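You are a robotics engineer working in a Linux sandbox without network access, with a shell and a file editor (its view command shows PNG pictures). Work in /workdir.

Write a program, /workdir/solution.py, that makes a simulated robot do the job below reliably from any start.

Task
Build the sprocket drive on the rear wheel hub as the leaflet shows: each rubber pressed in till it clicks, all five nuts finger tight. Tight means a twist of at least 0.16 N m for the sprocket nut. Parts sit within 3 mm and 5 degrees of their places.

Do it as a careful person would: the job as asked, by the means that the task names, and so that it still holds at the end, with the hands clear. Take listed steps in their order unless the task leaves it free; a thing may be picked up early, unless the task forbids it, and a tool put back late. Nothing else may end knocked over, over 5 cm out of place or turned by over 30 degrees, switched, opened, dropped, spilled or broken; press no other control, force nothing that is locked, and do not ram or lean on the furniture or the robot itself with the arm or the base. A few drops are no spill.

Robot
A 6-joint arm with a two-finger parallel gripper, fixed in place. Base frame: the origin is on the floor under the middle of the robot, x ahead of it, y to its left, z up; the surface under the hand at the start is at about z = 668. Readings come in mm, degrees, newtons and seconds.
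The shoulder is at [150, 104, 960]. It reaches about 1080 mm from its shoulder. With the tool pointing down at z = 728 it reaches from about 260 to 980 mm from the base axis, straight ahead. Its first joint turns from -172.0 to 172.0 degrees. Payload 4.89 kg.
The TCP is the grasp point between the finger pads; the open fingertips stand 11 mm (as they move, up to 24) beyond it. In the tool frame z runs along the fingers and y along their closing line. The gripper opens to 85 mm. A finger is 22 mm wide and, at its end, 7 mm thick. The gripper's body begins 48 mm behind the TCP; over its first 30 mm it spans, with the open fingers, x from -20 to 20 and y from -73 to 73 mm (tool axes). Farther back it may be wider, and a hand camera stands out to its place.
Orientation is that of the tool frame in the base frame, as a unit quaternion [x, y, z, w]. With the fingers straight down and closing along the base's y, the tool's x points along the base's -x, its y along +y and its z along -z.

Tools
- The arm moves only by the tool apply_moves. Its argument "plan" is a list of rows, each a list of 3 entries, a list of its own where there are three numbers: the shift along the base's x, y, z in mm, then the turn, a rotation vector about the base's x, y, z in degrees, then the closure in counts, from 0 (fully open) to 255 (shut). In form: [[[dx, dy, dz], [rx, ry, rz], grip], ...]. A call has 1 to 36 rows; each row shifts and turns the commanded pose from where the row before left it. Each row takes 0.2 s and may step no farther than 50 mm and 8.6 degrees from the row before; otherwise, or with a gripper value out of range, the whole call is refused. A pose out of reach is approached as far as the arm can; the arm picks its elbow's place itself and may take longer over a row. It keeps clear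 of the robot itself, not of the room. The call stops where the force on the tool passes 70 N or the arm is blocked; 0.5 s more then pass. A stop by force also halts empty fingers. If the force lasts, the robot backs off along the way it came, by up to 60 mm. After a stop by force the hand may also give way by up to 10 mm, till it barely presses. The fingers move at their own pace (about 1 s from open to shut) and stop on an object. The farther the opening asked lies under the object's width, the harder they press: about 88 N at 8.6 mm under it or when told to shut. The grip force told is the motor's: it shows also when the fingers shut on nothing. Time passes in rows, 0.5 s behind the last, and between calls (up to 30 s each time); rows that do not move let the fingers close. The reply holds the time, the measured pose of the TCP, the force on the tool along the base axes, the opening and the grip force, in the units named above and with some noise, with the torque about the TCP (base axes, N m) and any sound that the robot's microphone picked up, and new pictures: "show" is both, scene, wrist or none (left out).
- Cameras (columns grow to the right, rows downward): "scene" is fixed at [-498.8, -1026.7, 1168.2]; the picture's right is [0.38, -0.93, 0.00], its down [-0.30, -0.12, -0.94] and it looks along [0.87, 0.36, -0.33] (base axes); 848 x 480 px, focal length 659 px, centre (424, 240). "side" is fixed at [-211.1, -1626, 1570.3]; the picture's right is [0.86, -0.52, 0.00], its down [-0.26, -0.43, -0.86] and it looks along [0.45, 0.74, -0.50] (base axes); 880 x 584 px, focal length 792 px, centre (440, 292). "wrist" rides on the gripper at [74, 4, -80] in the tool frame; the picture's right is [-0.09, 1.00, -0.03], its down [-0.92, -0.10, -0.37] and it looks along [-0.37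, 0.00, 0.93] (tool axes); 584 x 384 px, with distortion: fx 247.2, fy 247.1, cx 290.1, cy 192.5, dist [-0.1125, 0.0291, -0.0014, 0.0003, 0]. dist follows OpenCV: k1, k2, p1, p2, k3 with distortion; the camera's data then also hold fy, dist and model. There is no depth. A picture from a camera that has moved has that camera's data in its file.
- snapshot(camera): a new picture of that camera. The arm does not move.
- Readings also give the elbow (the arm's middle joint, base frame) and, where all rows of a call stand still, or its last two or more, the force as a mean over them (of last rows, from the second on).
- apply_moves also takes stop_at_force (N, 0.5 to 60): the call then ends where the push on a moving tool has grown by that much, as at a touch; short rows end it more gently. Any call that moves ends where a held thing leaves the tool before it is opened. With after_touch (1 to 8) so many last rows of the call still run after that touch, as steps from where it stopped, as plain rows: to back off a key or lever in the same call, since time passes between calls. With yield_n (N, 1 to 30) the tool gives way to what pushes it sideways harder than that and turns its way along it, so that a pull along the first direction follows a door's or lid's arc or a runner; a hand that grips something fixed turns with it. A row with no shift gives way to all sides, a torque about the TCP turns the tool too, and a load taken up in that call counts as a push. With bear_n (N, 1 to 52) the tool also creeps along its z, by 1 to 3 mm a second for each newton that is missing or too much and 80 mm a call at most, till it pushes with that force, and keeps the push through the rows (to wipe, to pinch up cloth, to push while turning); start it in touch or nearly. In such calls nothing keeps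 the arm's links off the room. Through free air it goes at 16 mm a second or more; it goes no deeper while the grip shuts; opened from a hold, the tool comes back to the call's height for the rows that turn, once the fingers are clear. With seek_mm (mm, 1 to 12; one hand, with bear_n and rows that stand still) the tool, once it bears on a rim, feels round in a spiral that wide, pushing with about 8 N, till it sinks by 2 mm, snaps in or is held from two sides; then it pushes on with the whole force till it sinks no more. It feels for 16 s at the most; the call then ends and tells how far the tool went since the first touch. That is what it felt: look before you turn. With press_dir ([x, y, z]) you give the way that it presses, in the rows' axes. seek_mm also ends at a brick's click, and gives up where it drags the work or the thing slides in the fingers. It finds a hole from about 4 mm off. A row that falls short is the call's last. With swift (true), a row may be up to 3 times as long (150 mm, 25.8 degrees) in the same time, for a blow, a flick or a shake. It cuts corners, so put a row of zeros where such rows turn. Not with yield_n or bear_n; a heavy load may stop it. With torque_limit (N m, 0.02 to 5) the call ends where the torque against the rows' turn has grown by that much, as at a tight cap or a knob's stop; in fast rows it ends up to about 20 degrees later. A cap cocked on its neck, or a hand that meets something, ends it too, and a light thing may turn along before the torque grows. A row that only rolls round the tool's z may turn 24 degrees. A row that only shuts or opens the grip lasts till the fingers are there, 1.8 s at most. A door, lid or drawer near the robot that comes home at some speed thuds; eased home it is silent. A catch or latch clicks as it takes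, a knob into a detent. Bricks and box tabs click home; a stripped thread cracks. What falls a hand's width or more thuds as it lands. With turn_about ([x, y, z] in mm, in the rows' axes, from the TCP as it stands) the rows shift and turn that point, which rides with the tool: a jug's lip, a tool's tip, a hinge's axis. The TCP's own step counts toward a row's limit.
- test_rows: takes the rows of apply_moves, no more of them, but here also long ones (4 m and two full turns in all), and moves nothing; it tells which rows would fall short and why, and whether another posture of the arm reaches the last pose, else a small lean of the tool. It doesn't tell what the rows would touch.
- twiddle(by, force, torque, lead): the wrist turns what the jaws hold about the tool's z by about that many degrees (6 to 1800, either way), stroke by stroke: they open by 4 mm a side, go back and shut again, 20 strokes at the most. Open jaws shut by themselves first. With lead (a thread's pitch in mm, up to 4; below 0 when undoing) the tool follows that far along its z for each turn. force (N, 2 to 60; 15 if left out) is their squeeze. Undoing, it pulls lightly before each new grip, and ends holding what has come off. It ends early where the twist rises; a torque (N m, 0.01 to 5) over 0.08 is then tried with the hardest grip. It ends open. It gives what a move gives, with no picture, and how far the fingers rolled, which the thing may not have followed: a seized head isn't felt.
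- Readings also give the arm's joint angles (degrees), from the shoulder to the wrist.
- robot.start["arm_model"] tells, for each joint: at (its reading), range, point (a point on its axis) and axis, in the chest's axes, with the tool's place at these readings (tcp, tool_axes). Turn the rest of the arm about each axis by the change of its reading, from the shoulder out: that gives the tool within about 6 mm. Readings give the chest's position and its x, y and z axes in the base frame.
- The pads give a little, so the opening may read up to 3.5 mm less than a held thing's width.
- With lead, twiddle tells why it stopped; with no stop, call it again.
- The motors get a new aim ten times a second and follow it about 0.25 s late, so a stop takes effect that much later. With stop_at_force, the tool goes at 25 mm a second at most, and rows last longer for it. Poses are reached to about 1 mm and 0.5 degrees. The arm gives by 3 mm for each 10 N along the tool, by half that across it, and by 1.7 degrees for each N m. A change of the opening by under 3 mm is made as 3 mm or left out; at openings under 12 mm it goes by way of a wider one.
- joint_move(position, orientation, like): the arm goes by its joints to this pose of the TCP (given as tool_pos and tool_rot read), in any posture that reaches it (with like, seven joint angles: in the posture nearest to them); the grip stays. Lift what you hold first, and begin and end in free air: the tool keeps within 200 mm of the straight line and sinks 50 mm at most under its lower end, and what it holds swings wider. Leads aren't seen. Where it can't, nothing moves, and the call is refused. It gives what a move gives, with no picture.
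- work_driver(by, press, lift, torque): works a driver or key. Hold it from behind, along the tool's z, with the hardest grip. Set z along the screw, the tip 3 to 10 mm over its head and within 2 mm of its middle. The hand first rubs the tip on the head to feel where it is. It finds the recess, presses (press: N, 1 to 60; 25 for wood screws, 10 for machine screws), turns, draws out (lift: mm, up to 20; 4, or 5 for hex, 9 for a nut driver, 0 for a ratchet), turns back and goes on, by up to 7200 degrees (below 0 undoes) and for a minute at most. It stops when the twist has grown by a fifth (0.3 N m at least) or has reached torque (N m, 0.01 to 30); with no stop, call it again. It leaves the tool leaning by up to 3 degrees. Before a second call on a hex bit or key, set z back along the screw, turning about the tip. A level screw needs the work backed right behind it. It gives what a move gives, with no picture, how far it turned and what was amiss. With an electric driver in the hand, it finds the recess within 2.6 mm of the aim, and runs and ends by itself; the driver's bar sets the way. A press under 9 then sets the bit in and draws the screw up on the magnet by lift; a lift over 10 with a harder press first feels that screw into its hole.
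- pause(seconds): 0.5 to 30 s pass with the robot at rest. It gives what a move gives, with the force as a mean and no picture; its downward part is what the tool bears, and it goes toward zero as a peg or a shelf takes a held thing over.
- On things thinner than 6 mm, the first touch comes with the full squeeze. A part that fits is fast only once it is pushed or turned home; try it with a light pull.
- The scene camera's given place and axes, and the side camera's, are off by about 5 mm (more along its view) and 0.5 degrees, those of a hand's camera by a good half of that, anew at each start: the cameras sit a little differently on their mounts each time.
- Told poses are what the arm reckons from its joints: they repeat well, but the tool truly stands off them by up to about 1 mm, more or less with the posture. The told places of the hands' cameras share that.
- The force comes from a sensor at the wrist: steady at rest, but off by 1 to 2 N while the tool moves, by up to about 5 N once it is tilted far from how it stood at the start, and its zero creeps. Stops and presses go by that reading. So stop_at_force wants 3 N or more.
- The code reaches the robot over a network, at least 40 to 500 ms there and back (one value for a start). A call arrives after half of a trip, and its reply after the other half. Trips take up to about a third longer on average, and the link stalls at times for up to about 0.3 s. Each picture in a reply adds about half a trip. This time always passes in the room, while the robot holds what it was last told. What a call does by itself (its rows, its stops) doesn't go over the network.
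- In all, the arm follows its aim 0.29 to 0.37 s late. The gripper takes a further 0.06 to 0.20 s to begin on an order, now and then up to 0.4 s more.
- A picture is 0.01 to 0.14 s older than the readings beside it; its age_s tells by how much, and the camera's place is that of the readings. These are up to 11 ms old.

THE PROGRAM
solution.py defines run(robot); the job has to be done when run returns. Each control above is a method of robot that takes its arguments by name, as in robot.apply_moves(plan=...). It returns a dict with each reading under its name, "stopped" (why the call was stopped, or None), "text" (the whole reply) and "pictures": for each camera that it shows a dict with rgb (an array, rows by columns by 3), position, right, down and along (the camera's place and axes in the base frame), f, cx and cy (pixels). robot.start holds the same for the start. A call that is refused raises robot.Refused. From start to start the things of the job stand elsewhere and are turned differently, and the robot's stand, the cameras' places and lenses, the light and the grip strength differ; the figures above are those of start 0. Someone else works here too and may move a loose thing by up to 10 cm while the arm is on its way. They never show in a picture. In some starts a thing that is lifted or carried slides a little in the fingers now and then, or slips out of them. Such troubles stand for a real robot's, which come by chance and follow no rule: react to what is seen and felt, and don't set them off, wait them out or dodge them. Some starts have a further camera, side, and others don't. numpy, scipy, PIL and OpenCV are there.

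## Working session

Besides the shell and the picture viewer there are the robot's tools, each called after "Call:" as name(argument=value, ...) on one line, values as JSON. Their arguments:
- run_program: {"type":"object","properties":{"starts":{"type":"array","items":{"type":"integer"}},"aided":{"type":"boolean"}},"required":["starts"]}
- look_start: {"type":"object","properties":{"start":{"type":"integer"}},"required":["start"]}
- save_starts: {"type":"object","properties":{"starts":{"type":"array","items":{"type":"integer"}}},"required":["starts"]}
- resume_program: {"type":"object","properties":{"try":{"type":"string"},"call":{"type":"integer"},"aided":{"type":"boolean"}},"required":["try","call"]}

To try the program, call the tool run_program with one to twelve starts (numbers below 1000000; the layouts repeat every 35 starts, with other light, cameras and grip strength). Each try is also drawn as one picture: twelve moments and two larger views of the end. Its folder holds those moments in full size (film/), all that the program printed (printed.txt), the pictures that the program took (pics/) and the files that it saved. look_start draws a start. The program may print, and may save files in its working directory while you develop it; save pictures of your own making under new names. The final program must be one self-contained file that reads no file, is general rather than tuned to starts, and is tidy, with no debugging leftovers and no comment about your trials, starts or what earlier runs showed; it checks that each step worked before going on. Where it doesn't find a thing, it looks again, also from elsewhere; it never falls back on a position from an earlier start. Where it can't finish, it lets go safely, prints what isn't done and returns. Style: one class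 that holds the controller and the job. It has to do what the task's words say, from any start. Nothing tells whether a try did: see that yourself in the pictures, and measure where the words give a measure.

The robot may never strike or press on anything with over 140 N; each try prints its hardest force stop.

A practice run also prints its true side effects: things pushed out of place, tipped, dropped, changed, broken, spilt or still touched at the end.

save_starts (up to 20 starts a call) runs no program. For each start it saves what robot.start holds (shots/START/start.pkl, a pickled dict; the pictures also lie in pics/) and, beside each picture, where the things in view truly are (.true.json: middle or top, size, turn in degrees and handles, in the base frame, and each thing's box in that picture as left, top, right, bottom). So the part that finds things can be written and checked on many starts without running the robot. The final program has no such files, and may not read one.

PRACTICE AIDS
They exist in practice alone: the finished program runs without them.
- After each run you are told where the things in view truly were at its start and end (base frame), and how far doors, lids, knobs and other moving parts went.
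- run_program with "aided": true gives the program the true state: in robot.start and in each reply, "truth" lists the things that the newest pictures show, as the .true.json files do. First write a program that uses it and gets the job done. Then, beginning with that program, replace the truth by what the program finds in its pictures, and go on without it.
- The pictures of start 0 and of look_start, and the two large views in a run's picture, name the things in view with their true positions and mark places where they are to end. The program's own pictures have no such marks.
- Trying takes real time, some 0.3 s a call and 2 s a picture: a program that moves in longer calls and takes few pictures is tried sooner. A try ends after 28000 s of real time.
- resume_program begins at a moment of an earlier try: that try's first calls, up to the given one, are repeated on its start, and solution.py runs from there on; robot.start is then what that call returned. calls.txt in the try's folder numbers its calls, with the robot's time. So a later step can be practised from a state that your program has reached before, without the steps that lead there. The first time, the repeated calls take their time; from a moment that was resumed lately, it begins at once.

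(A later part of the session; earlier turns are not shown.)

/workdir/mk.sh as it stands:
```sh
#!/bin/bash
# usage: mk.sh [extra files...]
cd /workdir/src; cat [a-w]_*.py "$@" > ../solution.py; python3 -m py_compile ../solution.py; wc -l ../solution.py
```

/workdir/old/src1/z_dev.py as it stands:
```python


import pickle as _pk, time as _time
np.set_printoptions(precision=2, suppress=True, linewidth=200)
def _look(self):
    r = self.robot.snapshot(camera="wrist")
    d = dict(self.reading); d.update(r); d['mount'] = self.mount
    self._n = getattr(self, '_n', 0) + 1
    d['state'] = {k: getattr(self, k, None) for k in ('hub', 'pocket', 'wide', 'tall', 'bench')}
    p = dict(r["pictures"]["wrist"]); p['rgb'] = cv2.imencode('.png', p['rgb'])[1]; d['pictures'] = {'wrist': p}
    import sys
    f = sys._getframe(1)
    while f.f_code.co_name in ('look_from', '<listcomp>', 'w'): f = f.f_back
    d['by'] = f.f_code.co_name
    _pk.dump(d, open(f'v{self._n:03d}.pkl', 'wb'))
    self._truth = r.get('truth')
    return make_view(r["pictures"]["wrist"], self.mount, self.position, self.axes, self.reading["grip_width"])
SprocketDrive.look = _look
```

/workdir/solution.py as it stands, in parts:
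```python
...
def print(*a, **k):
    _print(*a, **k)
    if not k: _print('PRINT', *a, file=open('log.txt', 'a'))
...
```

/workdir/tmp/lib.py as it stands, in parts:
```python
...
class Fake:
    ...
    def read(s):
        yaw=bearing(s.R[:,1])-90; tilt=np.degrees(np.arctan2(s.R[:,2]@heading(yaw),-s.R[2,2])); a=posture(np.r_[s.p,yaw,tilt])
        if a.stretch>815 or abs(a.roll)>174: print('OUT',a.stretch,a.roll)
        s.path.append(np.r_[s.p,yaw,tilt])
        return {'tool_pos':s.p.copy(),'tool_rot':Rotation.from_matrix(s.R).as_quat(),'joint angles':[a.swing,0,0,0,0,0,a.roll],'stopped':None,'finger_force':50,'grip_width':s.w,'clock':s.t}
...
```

```bash
cd /workdir && cat src/f_find.py
```

```text
    # ------------------------------------------------------------ the hub and the bench

    def find_hub(self):
        """Sweeps over the bench at the start's height till the hub is seen from two places."""
        scene = self.robot.start["pictures"]["scene"]
        eye, along = np.array(scene["position"]), np.array(scene["along"])
        level = self.ceiling - 300.0
        aim = eye + along * (level - 100 - eye[2]) / along[2]
        for radius, offset in product((700, 500), (0, -25, 25, -50, 50, -75, 75, -100, 100)):
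            angle = np.clip(bearing(aim - ARM.root) + offset, -120, 120)
            view = self.look_from(at_height(ARM.root + radius * heading(angle), self.ceiling))
            score, centre, _, size = spot_hub(view, at_height(self.position, level), 350,
                                              1.035 ** np.arange(-14, 15))
            if score < 0.45:
                continue
            views, sights = [], []
            for side in (-90, 90):
                place = centre + 70 * heading(bearing(centre - ARM.root) + side)
                view = self.look_from(at_height(place, self.ceiling))
                score, point, pocket, seen = spot_hub(view, centre, 200, size * 1.02 ** np.arange(-3, 4))
                if score > 0.45:
                    views.append(view)
                    sights.append((view.position, point))
            if len(sights) == 2:
                self.hub, self.pocket = crossing(sights), pocket
                self.wide = seen * (view.position[2] - self.hub[2]) / (view.position[2] - level)
                return views
        raise RuntimeError("the hub was not found")

    def measure_hub(self, views):
        """Looks at the hub from all round: its pose and size, and the camera's own error."""
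        above = self.hub + 120 * UP
        outward = bearing(self.hub - ARM.root)
        views = views + [self.look_from(above + 70 * heading(outward + side)) for side in (100, -100)]
        views += [self.look_from(above, roll) for roll in (-135, -45, 45, 135)]
        guess = np.r_[self.hub, self.pocket, self.wide, 1.0, self.mount]
        slack = np.r_[9, 9, 9, 3, 0.05, 1e-4, 3, 3, 1e-4, 0.4, 0.4, 0.4]
        guess, _ = fit(hub_shape, guess, slack, views, (10, 8, 5, 3, 2), calibrate=True)
        guess[5], slack[5] = axle_scale(views, guess[:3], guess[4]), 0.02
        values, support = fit(hub_shape, guess, slack, views, (2, 1.5, 1.5), calibrate=True)
        if support < 0.5:
            raise RuntimeError("the hub could not be measured")
        self.hub, (self.pocket, self.wide, self.tall), self.mount = values[:3], values[3:6], values[6:]
        self.white = tint(colour_at(views, circle(self.hub, 60 * self.wide)[:, :3]))

    def touch(self, point, doubt):
        """Feels with the shut fingers for the surface near this point; gives its height."""
        self.opening = 0.0
        self.travel(facing(point + UP * (tip_length(0.0) + doubt + 10)))
        self.grip(0.0)
        if not self.feel(2 * doubt + 10, 4.0):
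            raise RuntimeError("no surface was felt where the pictures show one")
        return self.position[2] - tip_length(0.0)

    def measure_workplace(self):
        """Finds the hub by sight, and the heights of its axle and of the bench by touch."""
        self.measure_hub(self.find_hub())
        self.axle = self.hub + UP * AXLE.height * self.tall
        error = self.touch(self.axle, 15.0) - self.axle[2]
        self.hub, self.axle = self.hub + error * UP, self.axle + error * UP
        self.mount[2] -= error
        self.bench = self.hub[2] - HUB.face * self.tall
        self.grid = level_grid(at_height(self.hub, self.bench), 760.0, CELL)
        self.bare, self.was_bare = np.zeros((2, *self.grid.shape[:2]), bool)
        self.towers = np.zeros(self.grid.shape[:2], np.float32)
        self.built = [(self.hub, HUB.flange * self.wide), (self.axle, AXLE.radius * self.wide)]
        self.draw_relief()
        self.survey()
        self.bench = self.touch(self.free_spot(20.0, self.hub), 5.0)

    def survey(self):
        """Looks over the whole bench and round the hub, maps it and notes where parts seem to lie."""
        self.opening = OPEN
        reach, outward = apart(self.hub, ARM.root), bearing(self.hub - ARM.root) + self.shift
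        arcs = {340: range(-40, 31, 35), 580: range(44, -45, -22), 840: range(-30, 31, 12)}
        views = [self.look_from(at_height(ARM.root + radius * heading(outward + angle), self.bench + 375))
                 for radius, angles in arcs.items() for angle in angles]
        before_hub = (abs(apart(self.grid, self.hub) - 200) < 70) & (apart(self.grid, ARM.root) < reach)
        self.bench_tint = tint(colour_at(views, self.grid[before_hub][::7]))
        views += [self.look_inward(self.hub + 60 * heading(side) + 130 * UP, side)
                  for side in outward + np.array([35, 125, 215, 305])]
        self.map_bench(views, self.hub, np.inf)
        self.towers[:] = 0
        self.hints = {kind: self.sightings(kind, views, 320) for kind in LARGE}
        self.loose = {kind: places[0] for kind, places in self.hints.items() if places}
        known = apart(self.grid, self.hub) < 1.5 * HUB.flange * self.wide
        for kind, place in self.loose.items():
            known |= apart(self.grid, place) < PARTS[kind].radius * self.wide + 10
        self.towers = tall_things(self.grid, self.bare, known)
        self.hints.update({kind: self.sightings(kind, views, 320) for kind in PARTS if kind not in LARGE})
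        self.draw_relief()

    # ------------------------------------------------------------ finding parts

    def level(self, kind):
        """How high the top of a part lies as it is laid out."""
        size = PARTS[kind]
        return self.bench + (size.height + getattr(size, "rest", 0.0)) * self.tall

    def coloured(self, kind, views, top):
        size = PARTS[kind]
        radius = size.bore + min(0.6 * (size.radius - size.bore), 6.0)
        colours = [colour_at([view], circle(top, radius * self.wide)[:, :3]) for view in views]
        least_glare = min(colours, key=lambda colour: colour.sum() or np.inf)
        return has_colour(kind, least_glare, self.white)

    def may_lie_at(self, kind, top):
        taken = [(self.hub, HUB.flange)]
        taken += [(place, PARTS[k].radius) for k, place in self.loose.items() if kind not in LARGE]
        taken += [(place, 10.0) for place in self.strangers.get(kind, [])]
        return (all(apart(top, centre) > radius * self.wide for centre, radius in taken)
                and self.height_at(self.towers, top[None])[0] < 100)

    def footprint(self, kind, top):
        """How well the map suits a small part at this place: bare round it, and not under it."""
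        if kind in LARGE:
            return 0.0
        radius = PARTS[kind].radius * self.wide
        under, around = (self.height_at(self.bare, circle(top, r)[:, :3]).mean()
                         for r in (0.4 * radius, radius + 6))
        return 0.5 * around - 0.2 * under

    def sightings(self, kind, views, half):
        """The places on the bench at which the views seem to show such a part, likeliest first."""
        found = []
        for view in views:
            centre = at_height(view.position - view.tool_axes @ CAMERA, self.level(kind))
            reach = min(half, view.position[2] - centre[2])
            spots = spot_parts(view, kind, centre, reach, self.wide, self.tall)
            found += [(score, top) for score, top, _ in spots
                      if score > 0.4 and self.may_lie_at(kind, top) and self.coloured(kind, [view], top)]

        def likelihood(top):
            scores = sorted(score for score, other in found if apart(top, other) < 4.0)
            remoteness = max(apart(top, self.hub) - (0 if kind == "sleeve" else 480), 0)
            return scores[-1] + 0.3 * sum(scores[-2:-1]) + self.footprint(kind, top) - 0.002 * remoteness

        places = []
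        for top in sorted((top for _, top in found), key=likelihood, reverse=True):
            if all(apart(top, place) > 15 for place in places):
                places.append(top)
        return places

    def look_round(self, place):
        """Two pictures of a place from opposite sides, such that the hub does not hide it."""
        self.opening = OPEN
        if apart(place, self.hub) < 150:
            outward = bearing(place - self.hub) + 4 * self.shift
            return [self.look_inward(place + 140 * UP, outward + side) for side in (-70, 70)]
        first = np.copysign(85.0, self.reading["joint angles"][-1])
        return [self.look_from(place + 140 * UP, roll + 8 * self.shift) for roll in (first, -first)]

    def refine(self, kind, views, guess, rise, lean):
        """Fits a part's outline from a guess at its values; rise and lean are their slack."""
        def shape(values):
            outline, solids = part_outline(kind, values, self.wide, self.tall)
            return outline, solids + self.solids

        values, _ = fit(shape, guess, [2, 2, rise, 5, lean, lean], views)
        outline, solids = shape(values)
        quality = min(agreement(views, ring, solids).mean() for ring in np.split(outline, [36]))
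        return Record(kind=kind, top=values[:3], angle=values[3], lean=values[4:], quality=quality,
                      inverted=False)

    def measure(self, kind, views, top, half, rise=0.01, lean=0.001):
        """The best fit of a more or less upright part within half of top."""
        fits = [Record(kind=kind, top=top, angle=0.0, lean=np.zeros(2), quality=0.0)]
        for view in views:
            spots = spot_parts(view, kind, top, half, self.wide, self.tall)
            for _, spot, angle in [s for s in spots if s[0] > 0.2 and apart(s[1], top) < half][:1]:
                fits.append(self.refine(kind, views, np.r_[spot, angle, 0, 0], rise, lean))
        return max(fits, key=lambda part: part.quality)

    def likeness(self, part, views):
        """How much a fit looks like the part: its colour, clear edges, its sizes, no gear's teeth."""
        foreign = any(apart(part.top, place) < 5 for place in self.strangers.get(part.kind, []))
        if foreign or not self.coloured(part.kind, views, part.top):
            return 0.0
        if part.kind in LARGE:
            return part.quality + 0.05
        radius = PARTS[part.kind].radius * self.wide
        rings = [circle(part.top, radius + gap, count=72) for gap in (2.5, 4.0, 6.0, 8.0)]
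        teeth = max((agreement(views, ring, self.solids) < -0.25).mean() for ring in rings)
        support, misfit = proportions(part, views, self.wide, self.tall)
        return (part.quality + support) / 2 - 0.25 * misfit - 1.5 * max(teeth - 0.25, 0.0)

    def recognise(self, kind, views, place, levels=None):
        """The part of this kind that stands near place, if there is one."""
        enough = 0.65 if kind == "nut" else 0.55
        for level in levels or {self.level(kind), self.bench + PARTS[kind].height * self.tall}:
            part = self.measure(kind, views, at_height(place, level), 8.0 if levels else 20.0, rise=2.0)
            if abs(part.top[2] - level) < 3.5 and self.likeness(part, views) > enough:
                part.top[2] = level
                part.inverted = (kind == "rubber"
                                 and not any(shows_bush(view, part.top, self.wide) for view in views))
                return part
        return None

    def find_on_hub(self, kind):
        """A dropped part that stands on what has been built so far, if there is one."""
        views = [self.look_from(self.axle + 60 * UP, roll) for roll in (-120, 0, 120)]
        levels = {round(top[2] + PARTS[kind].height * self.tall, 1) for top, _ in self.built}
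        for level, view in product(levels, views):
            spots = spot_parts(view, kind, at_height(self.hub, level), 70, self.wide, self.tall)
            for score, top, _ in spots:
                if score > 0.4 and all(np.linalg.norm(top - other) > 8 for other, _ in self.built):
                    part = self.recognise(kind, views, top, [level])
                    if part:
                        return part
        return None

    def find_leaning(self, kind, views, place):
        """A dropped large part that rests on something near this place, if there is one."""
        leans = [angle * heading(way) for angle, step in ((0, 360), (12, 60), (24, 30), (36, 20))
                 for way in range(0, 360, step)]
        levels = np.arange(self.bench, self.axle[2], 10.0) + PARTS[kind].height * self.tall
        spots = [spot_leaning(view, kind, at_height(place, level), lean, self.wide, self.tall)
                 for view, level, lean in product(views, levels, leans)]
        fits = [self.refine(kind, views, guess, 4.0, 5.0)
                for _, guess in sorted(spots, key=lambda spot: spot[0])[-6:]]
        best = max(fits, key=lambda part: part.quality)
        part = self.refine(kind, views, np.r_[best.top, best.angle, best.lean], 4.0, 5.0)
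        return part if self.likeness(part, views) > 0.55 else None

    def find_dropped(self, kind, views, place):
        """A part near this place that has landed on the hub, or on something else."""
        over_hub = apart(place, self.hub) < 1.5 * HUB.radius * self.wide
        part = self.find_leaning(kind, views, place) if kind in LARGE else None
        return part or (self.find_on_hub(kind) if over_hub else None)

    def find_stuck(self, kind, top):
        """A part that was felt here, over its place. How a large one lies there is seen."""
        part = kind in LARGE and self.find_leaning(kind, self.look_round(at_height(top, self.hub[2])), top)
        return part or Record(kind=kind, top=top, angle=self.pocket + 36, lean=np.zeros(2), inverted=False)

    def newcomers(self, kind, near, reach):
        """Places that were bare and now hold something of about this part's size, likeliest first."""
        new = cv2.morphologyEx(np.uint8(self.was_bare & ~self.bare), cv2.MORPH_OPEN, np.ones((3, 3)))
        _, _, stats, cells = cv2.connectedComponentsWithStats(new)
        size = PARTS[kind]
        misfits = abs(np.log(stats[1:, cv2.CC_STAT_AREA] * CELL ** 2 / (2.5 * size.radius * size.height)))
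        places = [at_height(self.grid[0, 0, :2] + CELL * cells[1 + k], self.level(kind))
                  for k in np.argsort(misfits) if misfits[k] < 1.3]
        return [place for place in places if apart(place, near) < reach and self.may_lie_at(kind, place)]

    def find_fallen(self, kind, near):
        """A small part that has come to lie on its side near this place, if there is one."""
        size = PARTS[kind]
        for place in self.newcomers(kind, near, 130.0)[:2]:
            views = [self.look_from(place + 90 * UP, roll) for roll in (-135, -45, 45, 135)]
            self.map_bench(views, place, 60.0)
            for place in self.newcomers(kind, place, 25.0):
                if any(self.recognise(other, views, place) for other in PARTS if other not in LARGE):
                    self.was_bare &= apart(self.grid, place) > 25
                    continue
                middle = at_height(place, self.bench + size.radius * self.wide)
                score, middle, angle = spot_lying(views, kind, middle, self.wide, self.tall)
                colour = colour_at(views, circle(middle, 3.0)[:, :3])
                if score > 0.4 and has_colour(kind, colour, self.white):
                    return Record(kind=kind, top=middle + UP * size.height * self.tall / 2, angle=angle)
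        return None

    def visit(self, kind, place):
        """Looks closely for a part at a place, and notes those that stand round about instead."""
        views = self.look_round(place)
        self.map_bench(views, place, 130.0)
        self.draw_relief()
        part = self.recognise(kind, views, place)
        for other in [] if part else self.sightings(kind, views, 150)[:3]:
            rank = 0 if self.recognise(kind, views, other) else len(self.hints[kind])
            self.hints[kind].insert(rank, other)
        if not part:
            return self.find_dropped(kind, views, place) if kind in self.fallen else None
        if kind in LARGE:
            self.loose[kind] = part.top
        if kind == "sleeve" and kind not in self.strangers:
            self.strangers[kind] = [other for other in self.hints[kind] if apart(other, part.top) > 120]
            self.hints[kind] = []
        return part

    def locate(self, kind):
        """Follows up the hints till it has such a part before it; looks over the bench anew if not."""
        for self.shift, visits in ((0.0, 7), (7.0, 14), (-7.0, 24)):
            visited = []
            if self.shift:
                self.survey()
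                self.hints[kind][2:2] = self.newcomers(kind, self.hub, np.inf)[:4] + [self.hub]
                self.fallen.setdefault(kind, np.zeros(3))
            while self.hints[kind] and len(visited) < visits:
                place = self.hints[kind].pop(0)
                if all(apart(place, other) > 15 for other in visited):
                    part = self.visit(kind, place)
                    if part:
                        return part
                    visited.append(place)
                    fallen = kind in self.fallen and kind not in LARGE and self.find_fallen(kind, place)
                    if fallen:
                        self.stand_up(fallen)
                        visited = [old for old in visited[:-1] if apart(old, self.hints[kind][0]) > 15]
        raise LookupError(f"no {kind} was found")
```

```bash
cd /workdir && cat src/g_grasp.py
```

```text
    # ------------------------------------------------------------ taking and putting down

    def grasp_pose(self, part, yaw, tilt, aside=0.0):
        """The pose for a grip across a part's middle, or so far aside of it along the closing line."""
        size = PARTS[part.kind]
        foot = part.top[2] - size.height * self.tall
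        tips = max(foot + size.grip * self.tall - 0.2 * abs(tilt), (self.bench if aside else foot) + 1.0)
        low = at_height(part.top + aside * heading(yaw + 90), tips)
        return pinch_pose(low, (part.top[2] - low[2]) / 2, yaw, tilt, size.width * self.wide)

    def best_pose(self, poses, body, extra=lambda pose: 0.0, rise=45.0):
        """Of these poses, the one that is clearest of things and can be reached from above."""
        yaw = self.pose[3]
        poses = [pose for pose in poses if in_reach(pose) and in_reach(raised(pose, rise))]
        if not poses:
            raise RuntimeError("the place is out of reach")
        return min(poses, key=lambda p: self.crowding(p, body) + extra(p) + 0.01 * abs(p[3] - yaw))

    def suits(self, part, pose, tilts):
        """Whether a part taken in this pose can go straight to its place."""
        return pose[4] in tilts and (part.kind != "nut" or abs(wrap(pose[3] - part.angle - 30, 60)) < 5)

    def failures(self, pose):
        """How often a grasp in much this pose has gone wrong."""
        return sum(all(abs(pose - other) < (40, 40, 40, 35, 12)) for other in self.failed)

    def asides(self, part):
        """How far from its middle a part can be gripped. The sprocket is taken by its wall."""
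        return 54.5 * self.wide * np.array([-1, 1] if part.kind == "sprocket" else [0])

    def plan_grasp(self, part, tilts):
        """The best pose in which to take an upright part."""
        def awkwardness(pose):
            eye = pose[:3] + 45 * UP + attitude(*pose[3:]) @ CAMERA
            poor_view = max(pose[4] - 23.0, 0.0) + 200.0 * hidden(part.top[None], eye, solids)[0]
            regrasp = not self.suits(part, pose, tilts)
            return 0.4 * abs(pose[4]) + poor_view + 150.0 * self.failures(pose) + 35.0 * regrasp

        solids = [(*solid[:4], solid[4] + 8) for solid in self.solids if solid[4] > 50]
        choices = product(part.angle + np.arange(-360, 360, 10), range(-45, 46, 5), self.asides(part))
        poses = [self.grasp_pose(part, *choice) for choice in choices]
        return self.best_pose(poses, hand_points(PARTS[part.kind].width * self.wide + 12), awkwardness)

    def hold(self, part, tilt):
        """Notes how a part, as just seen, sits in the hand, and the tilt at which it is upright."""
        size = PARTS[part.kind]
        half, axes = UP * size.height * self.tall / 2, attitude(self.pose[3], tilt)
        middle = (part.top - half - self.position) @ self.axes
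        underside = np.vstack([circle(-half, share * size.radius * self.wide, count=24)[:, :3]
                               for share in (0.1, 0.4, 0.7, 1.0)])
        self.held = Record(kind=part.kind, angle=part.angle - self.pose[3], tilt=tilt,
                           top=middle + half @ axes, points=middle + underside @ axes)

    def carrying(self, foot, yaw):
        """The pose that has the middle of the held part's underside at foot."""
        top = foot + UP * PARTS[self.held.kind].height * self.tall
        return np.r_[top - attitude(yaw, self.held.tilt) @ self.held.top, yaw, self.held.tilt]

    def seize(self, part, pose, tilt, spare=12.0):
        """Feels its way down to a pose and grips the part there."""
        size = PARTS[part.kind]
        width = size.width * self.wide
        self.opening = width + spare
        self.settle(np.r_[at_height(pose, self.position[2]), pose[3:]])
        if self.feel(self.position[2] - pose[2], 5.0, pace=2.0):
            if self.position[2] > pose[2] + 2.5 + 0.2 * abs(pose[4]):
                raise RuntimeError(f"the hand met something on its way down to the {part.kind}")
            self.follow([raised(self.pose, 1.5)])
        self.grip(width - 12)
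        excess, give = self.reading["grip_width"] - width, 8.0 if part.kind in ("rubber", "sprocket") else 3.5
        if self.reading["finger_force"] < 8 or not -give < excess < 6:
            if excess >= 6 and part.kind not in LARGE:
                self.strangers.setdefault(part.kind, []).append(part.top)
            self.grip(width + 12)
            raise RuntimeError(f"the fingers did not close on the {part.kind}")
        part.top -= self.axes[:, 1] * ((pose[:3] - self.position) @ self.axes[:, 1])
        self.hold(part, tilt)
        self.hints[part.kind] = [place for place in self.hints[part.kind] if apart(place, part.top) > 15]
        self.was_bare |= apart(self.grid, part.top) < size.radius * self.wide + 4
        self.loose.pop(part.kind, None)
        self.draw_relief(without=part)

    def pick(self, part, tilts):
        """Comes over a part, looks whether it is still there, and grips it."""
        self.draw_relief(without=part)
        pose = self.plan_grasp(part, tilts)
        self.draw_relief()
        self.opening = PARTS[part.kind].width * self.wide + 24
        self.failed.append(pose)
        self.travel(raised(pose, 45.0))
        if not self.stuck:
            before, part = part, self.measure(part.kind, [self.look()], part.top, 8.0)
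            if part.quality < 0.45:
                raise RuntimeError(f"the {part.kind} is no longer where it was")
            pose[:3] += part.top - before.top
        self.seize(part, pose, pose[4], 22.0 if self.stuck and part.kind not in LARGE else 12.0)
        self.failed.pop()
        return self.suits(part, pose, tilts) and (part.kind in LARGE or not self.stuck)

    def lay_down(self, part):
        """Lays a part that stands on its head on its side, from where it can be stood up."""
        yaws = part.angle + 30 + np.arange(-360, 360, 60 if part.kind == "nut" else 20)
        tilt = self.tip_over(part, [self.grasp_pose(part, *choice) for choice in product(yaws, TIPPING)])
        self.fallen[part.kind] = -np.sign(tilt) * heading(self.pose[3])

    def stand_up(self, part):
        """Stands a lying part up, on its foot if it is known which end that is."""
        size = PARTS[part.kind]
        low, depth = at_height(part.top, self.bench + 1.5), size.radius * self.wide - 1.5
        self.tip_over(part, [pinch_pose(low, depth, yaw, tilt, size.width * self.wide)
                             for yaw, tilt in product(part.angle + np.arange(-360, 360, 180), TIPPING)
                             if tilt * heading(yaw) @ self.fallen[part.kind] <= 0])
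        self.fallen[part.kind] = np.zeros(3)

    def set_level(self, part):
        """Takes a leaning large part across the line that it leans about, and puts it down level."""
        lean, half, poses = at_height(part.lean, 0.0), UP * PARTS[part.kind].height * self.tall / 2, []
        yaws = bearing(lean) + np.arange(-450, 451, 180)
        for yaw, tilt, aside in product(yaws, range(-30, 31, 10), self.asides(part)):
            lever = turn(lean) @ (self.grasp_pose(part, yaw, tilt, aside)[:3] - part.top)
            poses.append(np.r_[part.top + lever, yaw, tilt - lean @ heading(yaw + 90)])
        part.top += half - turn(lean) @ half
        self.tip_over(part, poses, lambda pose: pose[4] + lean @ heading(pose[3] + 90))

    def tip_over(self, part, poses, upright=lambda pose: TIPPING[pose[4]]):
        """Takes a part in one of these poses, and puts it down with the hand's tilt at upright(pose).

        Gives the first of the two tilts.
        """
        def awkwardness(pose):
            return 150.0 * self.failures(pose) + 0.4 * abs(upright(pose)) - 5.0 * abs(upright(pose) - pose[4])

        self.opening = PARTS[part.kind].width * self.wide + 12
        self.draw_relief(without=part)
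        pose = self.best_pose(poses, hand_points(self.opening), awkwardness)
        self.draw_relief()
        self.failed.append(pose)
        self.travel(raised(pose, 45.0))
        self.seize(part, pose, upright(pose))
        self.failed.pop()
        self.put_down()
        return pose[4]

    def release(self):
        width, self.held = PARTS[self.held.kind].width * self.wide, None
        self.grip(width + 9)

    def put_down(self):
        """Stands the held part on a free spot within easy reach."""
        kind, self.stuck = self.held.kind, None
        spot = self.free_spot(PARTS[kind].radius * self.wide, self.position)
        poses = [self.carrying(spot + 15 * UP, yaw) for yaw in range(-300, 300, 15)]
        self.travel(self.best_pose(poses, self.body(self.reading["grip_width"] + 9)))
        self.feel(24.0, 5.0)
        self.release()
        self.hints[kind].insert(0, spot)
        self.bare &= apart(self.grid, spot) > PARTS[kind].radius * self.wide
        if kind in LARGE:
            self.loose[kind] = spot
        self.draw_relief()

    def take(self, kind, mouth, swing):
        """Takes a part so that the hand can bring it over mouth, and turn by swing each way there."""
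        size = PARTS[kind]
        tips = mouth + UP * (size.grip * self.tall + HOVER + 4)
        yaw = facing(tips)[3]
        least = next((tilt for tilt in range(0, 30, 5)
                      if all(in_reach(pinch_pose(tips, 5.0, yaw + by, tilt, size.width * self.wide))
                             for by in (-swing, swing))), 30)
        tilts = range(least or -35, 31, 5) if kind in LARGE else [least]
        for _ in range(4):
            part = self.stuck or self.locate(kind)
            self.hints[kind].insert(0, part.top)
            if part.inverted:
                self.lay_down(part)
            elif np.hypot(*part.lean) > 2:
                self.set_level(part)
            elif self.pick(part, tilts):
                return
            else:
                self.put_down()
        raise RuntimeError(f"no fitting grip on the {kind} was found")

    def hover_over(self, mouth, yaws):
        """Brings the held part over mouth and measures anew how it sits. Gives the hand's yaw."""
        poses = [self.carrying(mouth + HOVER * UP, yaw) for yaw in yaws]
        pose = self.best_pose(poses, hand_points(self.reading["grip_width"]), rise=0.0)
        self.travel(pose)
        kind, top = self.held.kind, self.position + self.axes @ self.held.top
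        slack = dict(rise=3.0, lean=3.0) if kind in LARGE else {}
        part = self.measure(kind, [self.look()], top, 10.0, **slack)
        plain = part.quality > (0.3 if slack else 0.4)
        if (not plain or np.hypot(*part.lean) > 3) if slack else (plain and apart(part.top, top) > 2.8):
            raise RuntimeError(f"the {kind} has shifted in the fingers")
        if plain and kind != "rubber":    # a rubber is squeezed out of round
            self.hold(part, pose[4])
        return pose[3]

    def offers(self, mouth, yaw):
        """Holds the part just over mouth, and each further time a little more shifted and turned."""
        shift, wiggle = (0.2, 0.8) if self.held.kind == "carrier" else (0.6, 0.4)
        for count in range(10):
            foot = mouth + shift * np.sqrt(count) * heading(137.5 * count) + 3 * UP
            self.settle(self.carrying(foot, yaw + wiggle * np.sqrt(count) * (-1) ** count))
            yield count

    def insert(self, mouth, yaw, depth):
        """Lowers the held part from mouth by depth, a rubber with a twist, and lets it go."""
        force, spin = (18.0, 36.0) if self.held.kind == "rubber" else (7.0, 0.0)
        for count in self.offers(mouth, yaw - spin / 2):
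            self.feel(depth + 7, force + min(count, 5), pace=2.0, spin=spin)
            if self.carrying(mouth, yaw)[2] - self.position[2] > depth - min(8.0, 0.35 * depth):
                return self.release()
        raise RuntimeError(f"the {self.held.kind} would not go into its place")
```

```bash
cd /workdir && cat src/h_job.py; cat src/z_dev.py
```

```text
    # ------------------------------------------------------------ the leaflet's steps

    def seat(self, kind, place):
        """The middle of a part's top when it is home."""
        return at_height(place, self.hub[2] + PARTS[kind].seat * self.tall)

    def studs(self, centre):
        """Where the mounted carrier's studs stand: midway between the pockets."""
        return five(centre, STUDS.pitch * self.wide, self.pocket + 36)

    def bulk(self, kind, place):
        """Top and radius of the cylinders that make up a part when it is home."""
        size, top = PARTS[kind], self.seat(kind, place)
        if kind != "carrier":
            return [(top, size.radius * self.wide)]
        plate, tips = (top + UP * (z - size.height) * self.tall for z in (size.disc, size.studs))
        studs = [(tip, STUDS.hole * self.wide) for tip in self.studs(tips)]
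        return studs + [(plate, size.radius * self.wide), (top, size.width / 2 * self.wide)]

    def may_be_in(self, kind, place):
        """Whether a part that has slipped out of the fingers may have dropped into this place."""
        reach = 2 * HUB.radius * self.wide if kind == "rubber" else 4.0
        return kind in self.lost and apart(self.lost[kind], place) < reach

    def press(self, point, opening, force, start=25.0):
        """Presses the fingertips on a point, till it clicks or with this force.

        Gives how much higher than the point the surface then stands.
        """
        self.change_opening(opening)
        poses = [pinch_pose(point + UP, 0.3, yaw, tilt, opening)
                 for yaw in range(-300, 300, 10) for tilt in range(0, 30, 5)]
        pose = self.best_pose(poses, hand_points(opening), lambda p: 200.0 * p[4], rise=start)
        self.travel(raised(pose, start))
        self.settle(raised(pose, start))
        unloaded = np.array(self.reading["wrist_force"])
        self.feel(start + 7, 5.0, pace=2.0)
        for _ in range(12):
            load = self.reading["wrist_force"] - unloaded
            lacking = (force if self.position[2] < pose[2] + 6 else min(force, 15.0)) - load[2]
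            if self.clicked or lacking < 4 or self.position[2] < pose[2] - 6:
                break
            self.rise(-min(lacking, 12.0) / 2.5, aside=0.12 * load)
        excess = self.position[2] - pose[2] + 1
        self.rise(5 + (self.push - unloaded[2]) / 2)
        return excess

    def press_home(self, kind, place):
        """Presses a part down in its place. Gives by how much it is then felt too high."""
        top = self.seat(kind, place)
        if kind == "rubber":
            for point in [top, *five(top, 3.0, self.pocket)]:
                heights = [self.press(point, 0.0, 66.0)]
                if self.clicked or abs(heights[0]) > 2.5:
                    break
        elif kind == "nut":
            heights = [self.press(top, 0.0, 5.0)]
        elif kind == "sprocket":
            heights = [self.press(p, 0.0, 8.0) for p in five(top, 50 * self.wide, self.pocket)[::2]]
        else:
            heights = [self.press(top, 2 * AXLE.radius * self.wide + 3, 12.0, self.axle[2] - top[2] + 18)]
        return max(heights, key=abs)

    def hemmed_in(self, part):
        """Whether the finished drive would leave too little room to take a part from straight above."""
        self.built.append((self.seat("carrier", self.hub), PARTS["sprocket"].radius * self.wide))
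        self.draw_relief(without=part)
        self.built.pop()
        pose = self.plan_grasp(part, [0])
        return not self.suits(part, pose, [0]) or self.crowding(pose, hand_points(40.0)) > 60

    def make_room(self):
        """Moves aside the nuts and the spacer that lie too near the hub to be taken later."""
        for kind in ("nut", "spacer"):
            for place in [place for place in self.hints[kind][:8] if apart(place, self.hub) < 165]:
                part = self.visit(kind, place)
                if part and self.hemmed_in(part):
                    self.pick(part, range(-45, 46, 5))
                    self.put_down()
                self.draw_relief()

    def slide_on(self, kind, place):
        """Puts the sleeve or the spacer on the axle."""
        size, mouth = PARTS[kind], place + UP * AXLE.height * self.tall
        self.take(kind, mouth, 20.0)
        yaw = self.hover_over(mouth, range(-300, 300, 10))
        self.insert(mouth, yaw, (AXLE.height - size.seat + size.height) * self.tall)

    def put_rubber(self, kind, pocket):
        self.take(kind, pocket, 40.0)
        across = bearing(pocket - self.hub) + np.add.outer(np.arange(-360, 361, 180), [-20, 0, 20])
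        yaw = self.hover_over(pocket, across[abs(across - facing(pocket)[3]) < 145])
        self.insert(pocket, yaw, (PARTS[kind].grip - 2) * self.tall)

    def put_wheel(self, kind, place):
        """Puts the carrier's pins into the rubbers, or the sprocket's holes over the studs."""
        size = PARTS[kind]
        entry = STUDS.height if kind == "sprocket" else AXLE.height - size.pins
        mouth = place + UP * entry * self.tall
        self.take(kind, mouth, 40.0)
        aligned = wrap(self.pocket + 36 - self.held.angle, 72)
        yaw = self.hover_over(mouth, aligned + np.arange(-288, 289, 72))
        depth = (entry - size.seat + size.height) * self.tall
        if kind == "sprocket":
            depth -= 0.2 * abs(self.held.tilt)
        self.insert(mouth, yaw + wrap(self.pocket + 36 - self.held.angle - yaw, 72), depth)

    def stroke(self, nut, yaw, by, lead=0.0, **limits):
        """Turns the hand from yaw clockwise round a nut, sinking by lead for each turn."""
        rate = 8.0 if nut.tilt else 22.0
        poses = [np.r_[nut.top - UP * lead * angle / 360 - attitude(yaw - angle, nut.tilt) @ nut.offset,
                       yaw - angle, nut.tilt]
                 for angle in np.linspace(0, by, int(abs(by) / (rate - 0.7)) + 2)[1:]]
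        self.follow(poses, rate=rate, **limits)

    def start_nut(self, stud, yaw, by):
        """Turns the held nut onto a stud's first thread, so that it withstands a pull."""
        unloaded = self.push
        for _ in self.offers(stud, yaw):
            self.feel(9.0, 6.0)
            nut = Record(top=self.position + self.axes @ self.held.top - 1.5 * UP,
                         offset=self.held.top, tilt=self.held.tilt, yaw=yaw, stroke=by, turned=by)
            self.stroke(nut, yaw, by, STUDS.lead * self.tall, torque_limit=0.2)
            self.rise(5.0 + max(self.push - unloaded, 0.0) / 2)
            if self.push < unloaded - 3.0:
                self.rise((self.push - unloaded) / 2)
                nut.top, self.held = self.position + self.axes @ nut.offset, None
                return nut
        raise RuntimeError("the nut would not start on its stud")

    def nip_up(self, nut, last, aim):
        """Turns the gripped nut on in short steps, till the twist is aim or the hand's yaw is last.

        Tells whether the nut has forced the pads apart before that.
        """
        shut = self.reading["grip_width"]
        for count in range(40):
            by = min(self.pose[3] - last, 16.0 if count else 8.0, 3 + 45 * (aim - self.twist))
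            if by < 3 or self.reading["grip_width"] > shut + 0.8:
                break
            lever, sink = self.axes @ nut.offset, UP * STUDS.lead * self.tall * by / 360
            self.send([((lever - turn(-by * UP) @ lever - sink) / 2, -by * UP / 2)] * 2 + [STILL])
        return self.reading["grip_width"] > shut + 0.8

    def tighten(self, nut):
        """Runs a started nut down, stroke by stroke, till it takes the finger-tight twist.

        The last turns go in short steps, because a stop would turn the nut back a little.
        """
        width, lead = PARTS["nut"].width * self.wide, STUDS.lead * self.tall
        free_run = min((other.turned for other in self.nuts), default=1700.0) - 120
        aim, forced, last = TWIST.aim, False, nut.yaw - nut.stroke
        for _ in range(4500 // nut.stroke):
            loaded = self.twist
            self.grip(width + 9)
            if loaded - self.twist > (TWIST.least if forced else TWIST.enough):
                nut.pose = self.pose
                return
            if loaded > aim:
                aim = self.twist + TWIST.aim
            back = 60 * ((nut.yaw - self.pose[3] + 5) // 60)
            first = nut.yaw if abs(self.pose[3] + back - nut.yaw) < 2 else self.pose[3] + back
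            self.stroke(nut, first - back, -back)
            self.grip(width - 12)
            loose = min(free_run - nut.turned, first - last)
            if loose > 30:
                self.stroke(nut, first, loose, lead, torque_limit=0.15)
            forced = self.nip_up(nut, last, aim)
            nut.turned += first - self.pose[3]
            nut.top = nut.top - UP * lead * (first - self.pose[3]) / 360
        raise LookupError("a nut did not get tight")

    def retighten(self, nut):
        """Grips a tightened nut again and tries its twist. Tells whether it was still tight."""
        before = nut.turned
        self.change_opening(PARTS["nut"].width * self.wide + 9)
        self.travel(raised(nut.pose, 18.0))
        self.settle(raised(nut.pose, 18.0))
        if self.feel(self.position[2] - nut.pose[2], 5.0, pace=2.0):
            if self.position[2] > nut.pose[2] + 4:
                raise RuntimeError("the hand met something on its way down to a nut")
            self.follow([raised(self.pose, 1.5)])
        self.tighten(nut)
        return nut.turned - before < 25

    def go_round(self):
        """Tries all nuts again, till none has slackened while another one was drawn up."""
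        for _ in range(4):
            if all([self.attempt(self.retighten, nut) for nut in self.nuts]):
                return
            print("A nut had slackened; going round once more.")
        raise LookupError("the nuts would not stay tight")

    def put_nut(self, kind, place):
        """Screws a nut on. One that drops onto the stud's tip is gripped again right there."""
        size, stud = PARTS[kind], place + UP * STUDS.height * self.tall
        self.take(kind, stud, 75.0)
        yaws = [yaw for yaw in range(-300, 300, 2) if in_reach(self.carrying(stud + HOVER * UP, yaw))]
        by = 60 * ((yaws[-1] - yaws[0] - 4) // 60)
        yaw, tilt = (yaws[0] + yaws[-1] + by) / 2, self.held.tilt
        try:
            nut = self.start_nut(stud, self.hover_over(stud, [yaw]), by)
        except RuntimeError:
            if self.held or not self.may_be_in(kind, stud):
                raise
            part = Record(kind=kind, top=stud + UP * (size.height * self.tall - 1.5), angle=0.0)
            pose = self.grasp_pose(part, yaw, tilt)
            self.grip(size.width * self.wide + 12)
            self.follow([raised(pose, 15.0)])
            self.seize(part, pose, tilt)
            nut = self.start_nut(stud, yaw, by)
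        self.attempt(self.tighten, nut)
        self.nuts.append(nut)

    # ------------------------------------------------------------ the whole job

    def attempt(self, step, *arguments):
        """Runs a step till it works. LookupError means that the job cannot go on."""
        for _ in range(7):
            try:
                if self.held:
                    self.put_down()
                return step(*arguments)
            except (RuntimeError, self.robot.Refused) as trouble:
                print(f"Trying again: {trouble}.")
        raise LookupError("the same step went wrong again and again")

    def bring(self, kind, place):
        """Brings a part to its place. One that drops right over it may get there by itself."""
        steps = {"sleeve": self.slide_on, "rubber": self.put_rubber, "carrier": self.put_wheel,
                 "sprocket": self.put_wheel, "nut": self.put_nut, "spacer": self.slide_on}
        try:
            steps[kind](kind, place)
        except RuntimeError as trouble:
            if kind == "nut" or not (self.stuck or self.may_be_in(kind, place)):
                raise
            print(f"Feeling for the {kind} in its place: {trouble}.")

    def mount_part(self, kind, place):
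        """Puts a part on and checks by touch that it is home. One that sticks is taken again."""
        below, self.clicked = self.built, False
        for count in range(6):
            if count or kind != "rubber" or not self.may_be_in(kind, place):
                self.attempt(self.bring, kind, place)
            self.built, self.stuck = below + self.bulk(kind, place), None
            self.draw_relief()
            for _ in range(2):
                excess = self.attempt(self.press_home, kind, place)
                if abs(excess) < 2.5:
                    self.missing[kind] -= self.clicked or kind != "rubber"
                    self.hints[kind] = [top for top in self.hints[kind] if self.may_lie_at(kind, top)]
                    return
            print(f"The {kind} is {'too high' if excess > 0 else 'not felt'} in its place.")
            if excess > 0 and kind == "nut":
                return
            self.travel(self.lifted(self.pose, self.body(self.opening)))
            self.built = below
            self.fallen.setdefault(kind, np.zeros(3))
            if excess > 0:
                self.stuck = self.attempt(self.find_stuck, kind, self.seat(kind, place) + excess * UP)
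            else:
                self.hints[kind].insert(0, place)
        raise LookupError(f"the {kind} would not stay in its place")

    def build(self):
        """Mounts the parts in the leaflet's order, the nuts crosswise."""
        self.attempt(self.measure_workplace)
        self.mount_part("sleeve", self.hub)
        for pocket in five(self.hub, HUB.pitch * self.wide, self.pocket):
            self.mount_part("rubber", pocket)
        self.attempt(self.make_room)
        self.mount_part("carrier", self.hub)
        self.mount_part("sprocket", self.hub)
        for stud in self.studs(self.hub)[[0, 2, 4, 1, 3]]:
            self.mount_part("nut", stud)
        self.go_round()
        self.mount_part("spacer", self.hub)

    def withdraw(self):
        """Lets go of whatever the hand has, and takes it well clear of the work."""
        if self.reading["finger_force"] > 3:
            self.grip(self.reading["grip_width"] + 9)
        self.travel(drawn_in(raised(self.lifted(self.pose, self.body(self.opening)), 100.0)))

    def work(self):
        for stage in (self.build, lambda: self.attempt(self.withdraw)):
            try:
                stage()
            except LookupError as trouble:
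                print(f"Stopped: {trouble}.")
        left = [f"{count} x {kind}" for kind, count in self.missing.items() if count]
        print("Not home: " + ", ".join(left) if left else "The sprocket drive is built.")


def run(robot):
    SprocketDrive(robot).work()


import pickle as _pk, time as _time, sys as _sys, zlib as _zl
np.set_printoptions(precision=2, suppress=True, linewidth=200)
_NAMES={'sleeve':'distance sleeve','rubber':'cush rubber','nut':'sprocket nut','spacer':'wheel spacer','carrier':'sprocket carrier','sprocket':'rear sprocket'}
def _log(*a): print(*a, file=open('log.txt', 'a'))
def _state(self): return {k: getattr(self, k, None) for k in ('hub', 'pocket', 'wide', 'tall', 'bench', 'white', 'bench_tint', 'axle', 'built', 'ceiling')}
def _dump(self, name):
    open(name + '.z', 'wb').write(_zl.compress(_pk.dumps(dict(_state(self), bare=self.bare, towers=self.towers, origin=self.grid[len(self.grid) // 2, len(self.grid) // 2], hints=self.hints, loose=self.loose))))
def _chain():
    f, names = _sys._getframe(2), []
    while f and f.f_code.co_name not in ('build', 'bring', 'attempt', 'run'):
        if f.f_code.co_name[0] not in '<_' and f.f_code.co_name not in ('send', 'look_from'): names.append(f.f_code.co_name)
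        f = f.f_back
    return '>'.join(names[::-1])
class _Spy:
    def __init__(s, robot, job): s.r, s.job, s.n = robot, job, 0
    def __getattr__(s, k):
        a = getattr(s.r, k)
        if k in ('start', 'Refused', 'test_rows'): return a
        def _call(**kw):
            r = a(**kw); J = s.job; s.n += 1
            if k == 'snapshot':
                J._n = getattr(J, '_n', 0) + 1
                d = dict(J.reading); d.update(r); d['mount'] = J.mount.copy(); d['state'] = _state(J); d['held'] = J.held and dict(vars(J.held)); d['by'] = _chain()
                d['pictures'] = {c: dict(p, rgb=cv2.imencode('.png', p['rgb'])[1]) for c, p in r['pictures'].items()}
                _pk.dump(d, open(f'v{J._n:03d}.pkl', 'wb')); J._truth = r.get('truth')
                _log(f'   look v{J._n:03d}', d['by'])
                return r
            skip = ('stopped','text','clock','tool_pos','tool_rot','wrist_force','ft_torque','grip_width','finger_force','joint angles','elbow','chest position','chest axes','truth','pictures',"joints allow a turn about the tool's z of", 'mean force')
            j = r['joint angles']
            _log(f"{s.n} t{r['clock']:.0f} {_chain()} d{np.array(r['tool_pos']) - getattr(J, 'hub', 0)} j{j[-1]} F{r['wrist_force']} T{r['ft_torque']} w{r['grip_width']} f{r['finger_force']}", ('STOP ' + r['stopped'][:90]) if r['stopped'] else '', {k: v for k, v in r.items() if k not in skip and not k.startswith('stop')} or '')
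            return r
        return _call
def _wrap(name, after):
    old = getattr(SprocketDrive, name)
    def _w(self, *a, **k):
        out = old(self, *a, **k); after(self, out, *a); return out
    setattr(SprocketDrive, name, _w)
def _init(self, out, robot):
    self.robot = _Spy(robot, self); self._truth = None
    if 'truth' in robot.start: _pk.dump(robot.start['truth'], open('truth.pkl', 'wb'))
def _measured(self, p, kind, *a):
    L = [t for t in self._truth or [] if t['name'] == _NAMES[kind]]; s = ''
    if L:
        t = min(L, key=lambda t: apart(t['centre'], p.top)); s = f"err{p.top - UP * PARTS[kind].height * self.tall / 2 - t['centre']} yaw{t['yaw']} tilt{t.get('tilt')}"
    _log(f'   measure {kind} q{p.quality:.2f} d{p.top - self.hub} a{p.angle:.1f} lean{p.lean}', s)
_wrap('__init__', _init); _wrap('measure', _measured)
_wrap('survey', lambda self, *a: (_dump(self, f'map{self._n:03d}'), _log('   survey', self.hub, self.wide, self.tall, self.bench, self.mount)))
_wrap('press', lambda self, out, *a: _log(f'   excess {out:.1f} clicked {self.clicked}'))
_print = print
def print(*a, **k):
    _print(*a, **k)
    if not k: _print('PRINT', *a, file=open('log.txt', 'a'))
_lying = spot_lying
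def spot_lying(views, kind, *a):
    out = _lying(views, kind, *a); _log('   lying', kind, out); return out
_wrap('likeness', lambda self, out, p, *a: _log(f'   likeness {p.kind} {out:.2f}'))
_wrap('tighten', lambda self, out, nut, *a: _log(f'   tight reckon {nut.top[2] - self.seat("nut", nut.top)[2]:.2f}'))
_wrap('retighten', lambda self, out, nut: _log(f'   retighten {out} turned {nut.turned:.0f}'))
_wrap('find_leaning', lambda self, out, kind, *a: _measured(self, out, kind) if out else _log('   none leaning'))
```

```bash
cd /workdir && ./mk.sh && awk 'length>110{print FILENAME": "FNR": "length}' solution.py; python3 -m pyflakes solution.py 2>&1 | head; python3 - <<'E'
import ast,re
src=open('/workdir/solution.py').read()
t=ast.parse(src)
names=[n.name for n in ast.walk(t) if isinstance(n,(ast.FunctionDef,ast.ClassDef))]
for n in set(names):
    if len(re.findall(r'\b'+n+r'\b',src))<2: print('unused',n)
for n in t.body:
    if isinstance(n,ast.Assign):
        for k in n.targets:
            if len(re.findall(r'\b'+k.id+r'\b',src))<2: print('unused const',k.id)
attrs=set(re.findall(r'self\.(\w+)',src))
for a in attrs:
    if len(re.findall(r'\b'+a+r'\b',src))<2: print('attr once',a)
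E
grep -n -i -E "truth|debug|trial|start [0-9]|open\(|pickle|TODO" solution.py; for r in 184 230; do echo == $r; grep -n -B12 -A8 "did not close" runs/029_start$r/log.txt | cut -c1-210; done
```

```text
1615 ../solution.py
python3.13: No module named pyflakes
unused __init__
== 184
245-   measure rubber q0.84 d[-180.36   15.41  -45.68] a4.0 lean[-0.  0.] 
246-   likeness rubber 0.89
247-219 t461 put_rubber>take>pick>travel>follow d[-180.49   15.13   10.72] j87.1 F[0.2, -0.7, 0.2] T[0.07, 0.02, -0.01] w50.4 f0.0  
248-   look v051 put_rubber>take>pick>look
249-   measure rubber q0.84 d[-180.16   15.87  -45.17] a16.0 lean[-0.  0.] 
250-221 t463 put_rubber>take>pick>seize>settle>follow d[-180.09   16.33   10.72] j87.6 F[0.3, -0.3, 0.3] T[0.04, 0.04, -0.02] w39.3 f0.0  
251-222 t464 put_rubber>take>pick>seize>settle d[-180.09   16.23   10.72] j87.6 F[0.4, -0.6, -0.2] T[0.06, 0.05, -0.01] w39.3 f0.0  
252-223 t465 put_rubber>take>pick>seize>settle d[-180.09   16.23   10.82] j87.6 F[0.4, -0.6, -0.1] T[0.07, 0.05, -0.02] w39.3 f0.0  
253-224 t466 put_rubber>take>pick>seize>settle d[-180.09   16.23   10.82] j87.6 F[0.4, -0.4, -0.2] T[0.05, 0.07, -0.02] w39.3 f0.0  
254-225 t471 put_rubber>take>pick>seize>feel d[-179.89   15.53  -35.38] j87.6 F[0.2, -0.5, 0.5] T[0.06, 0.04, 0.01] w39.3 f0.0  
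255-226 t473 put_rubber>take>pick>seize>grip d[-179.79   15.53  -35.38] j87.6 F[-0.1, -0.3, 0.6] T[0.04, 0.0, 0.01] w15.2 f0.1  
256-227 t475 put_rubber>take>pick>seize>grip d[-179.79   15.53  -35.38] j87.6 F[0.2, -0.6, 0.7] T[0.08, 0.04, 0.01] w39.3 f0.1  
257:PRINT Trying again: the fingers did not close on the rubber.
258-228 t477 put_rubber>take>locate>visit>look_round>travel>follow d[-180.89   15.93   95.42] j85.0 F[0.3, -0.7, 0.4] T[0.09, 0.06, -0.02] w85.2 f0.1  
259-   look v052 put_rubber>take>locate>visit>look_round>look
260-230 t484 put_rubber>take>locate>visit>look_round>travel>follow d[-180.79   15.83   95.42] j-84.9 F[0.4, -0.4, -0.1] T[0.03, 0.07, 0.0] w85.2 f0.1  
261-   look v053 put_rubber>take>locate>visit>look_round>look
262-   measure rubber q0.00 d[-180.36   15.41  -45.17] a0.0 lean[0. 0.] 
263-   likeness rubber 0.00
264-   measure rubber q0.84 d[-196.3   -79.27  -45.6 ] a44.0 lean[-0.  0.] 
265-   likeness rubber 0.88
== 230
65-   look v029 slide_on>take>locate>visit>look_round>look_inward>look
66-65 t186 slide_on>take>locate>visit>look_round>look_inward>travel>follow d[102.61  58.84  86.22] j43.1 F[0.3, 0.1, -0.1] T[-0.02, 0.06, 0.0] w85.2 f0.0  
67-   look v030 slide_on>take>locate>visit>look_round>look_inward>look
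68-   measure sleeve q0.59 d[102.64  60.31 -53.2 ] a40.0 lean[ 0. -0.] 
69-   likeness sleeve 0.69
70-67 t192 slide_on>take>pick>travel>follow d[102.61  59.94   7.32] j-36.9 F[0.3, -0.1, 0.4] T[0.03, 0.04, 0.02] w50.4 f0.0  
71-   look v031 slide_on>take>pick>look
72-   measure sleeve q0.94 d[102.42  60.11 -52.31] a12.0 lean[-0. -0.] 
73-69 t194 slide_on>take>pick>seize>settle>follow d[102.61  59.84   7.62] j-37.3 F[-0.1, -0.4, 0.9] T[0.07, -0.01, 0.01] w38.4 f0.1  
74-70 t200 slide_on>take>pick>seize>feel d[102.31  60.14 -35.38] j-37.3 F[0.1, -0.3, 0.2] T[0.06, 0.02, 0.02] w38.4 f0.1  
75-71 t202 slide_on>take>pick>seize>grip d[102.31  60.14 -35.28] j-37.3 F[0.2, -0.5, 0.2] T[0.09, 0.03, 0.01] w14.4 f0.1  
76-72 t204 slide_on>take>pick>seize>grip d[102.31  60.14 -35.28] j-37.3 F[-0.2, -0.3, 0.2] T[0.07, -0.02, 0.01] w38.4 f0.0  
77:PRINT Trying again: the fingers did not close on the sleeve.
78-73 t209 slide_on>take>locate>visit>look_round>look_inward>travel>follow d[102.11  60.34  86.92] j-159.8 F[0.1, -0.7, -0.2] T[0.11, 0.03, 0.0] w84.8 f0.0  
79-   look v032 slide_on>take>locate>visit>look_round>look_inward>look
80-75 t217 slide_on>take>locate>visit>look_round>look_inward>travel>follow d[102.11  60.34  86.92] j42.1 F[-0.2, 0.3, -0.1] T[-0.03, -0.03, 0.01] w84.8 f0.0  
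81-   look v033 slide_on>take>locate>visit>look_round>look_inward>look
82-   measure sleeve q0.00 d[102.64  60.31 -52.31] a0.0 lean[0. 0.] 
83-   likeness sleeve 0.00
84-   measure sleeve q0.72 d[103.8  134.24 -53.29] a12.0 lean[ 0. -0.] 
85-   likeness sleeve 0.69
```

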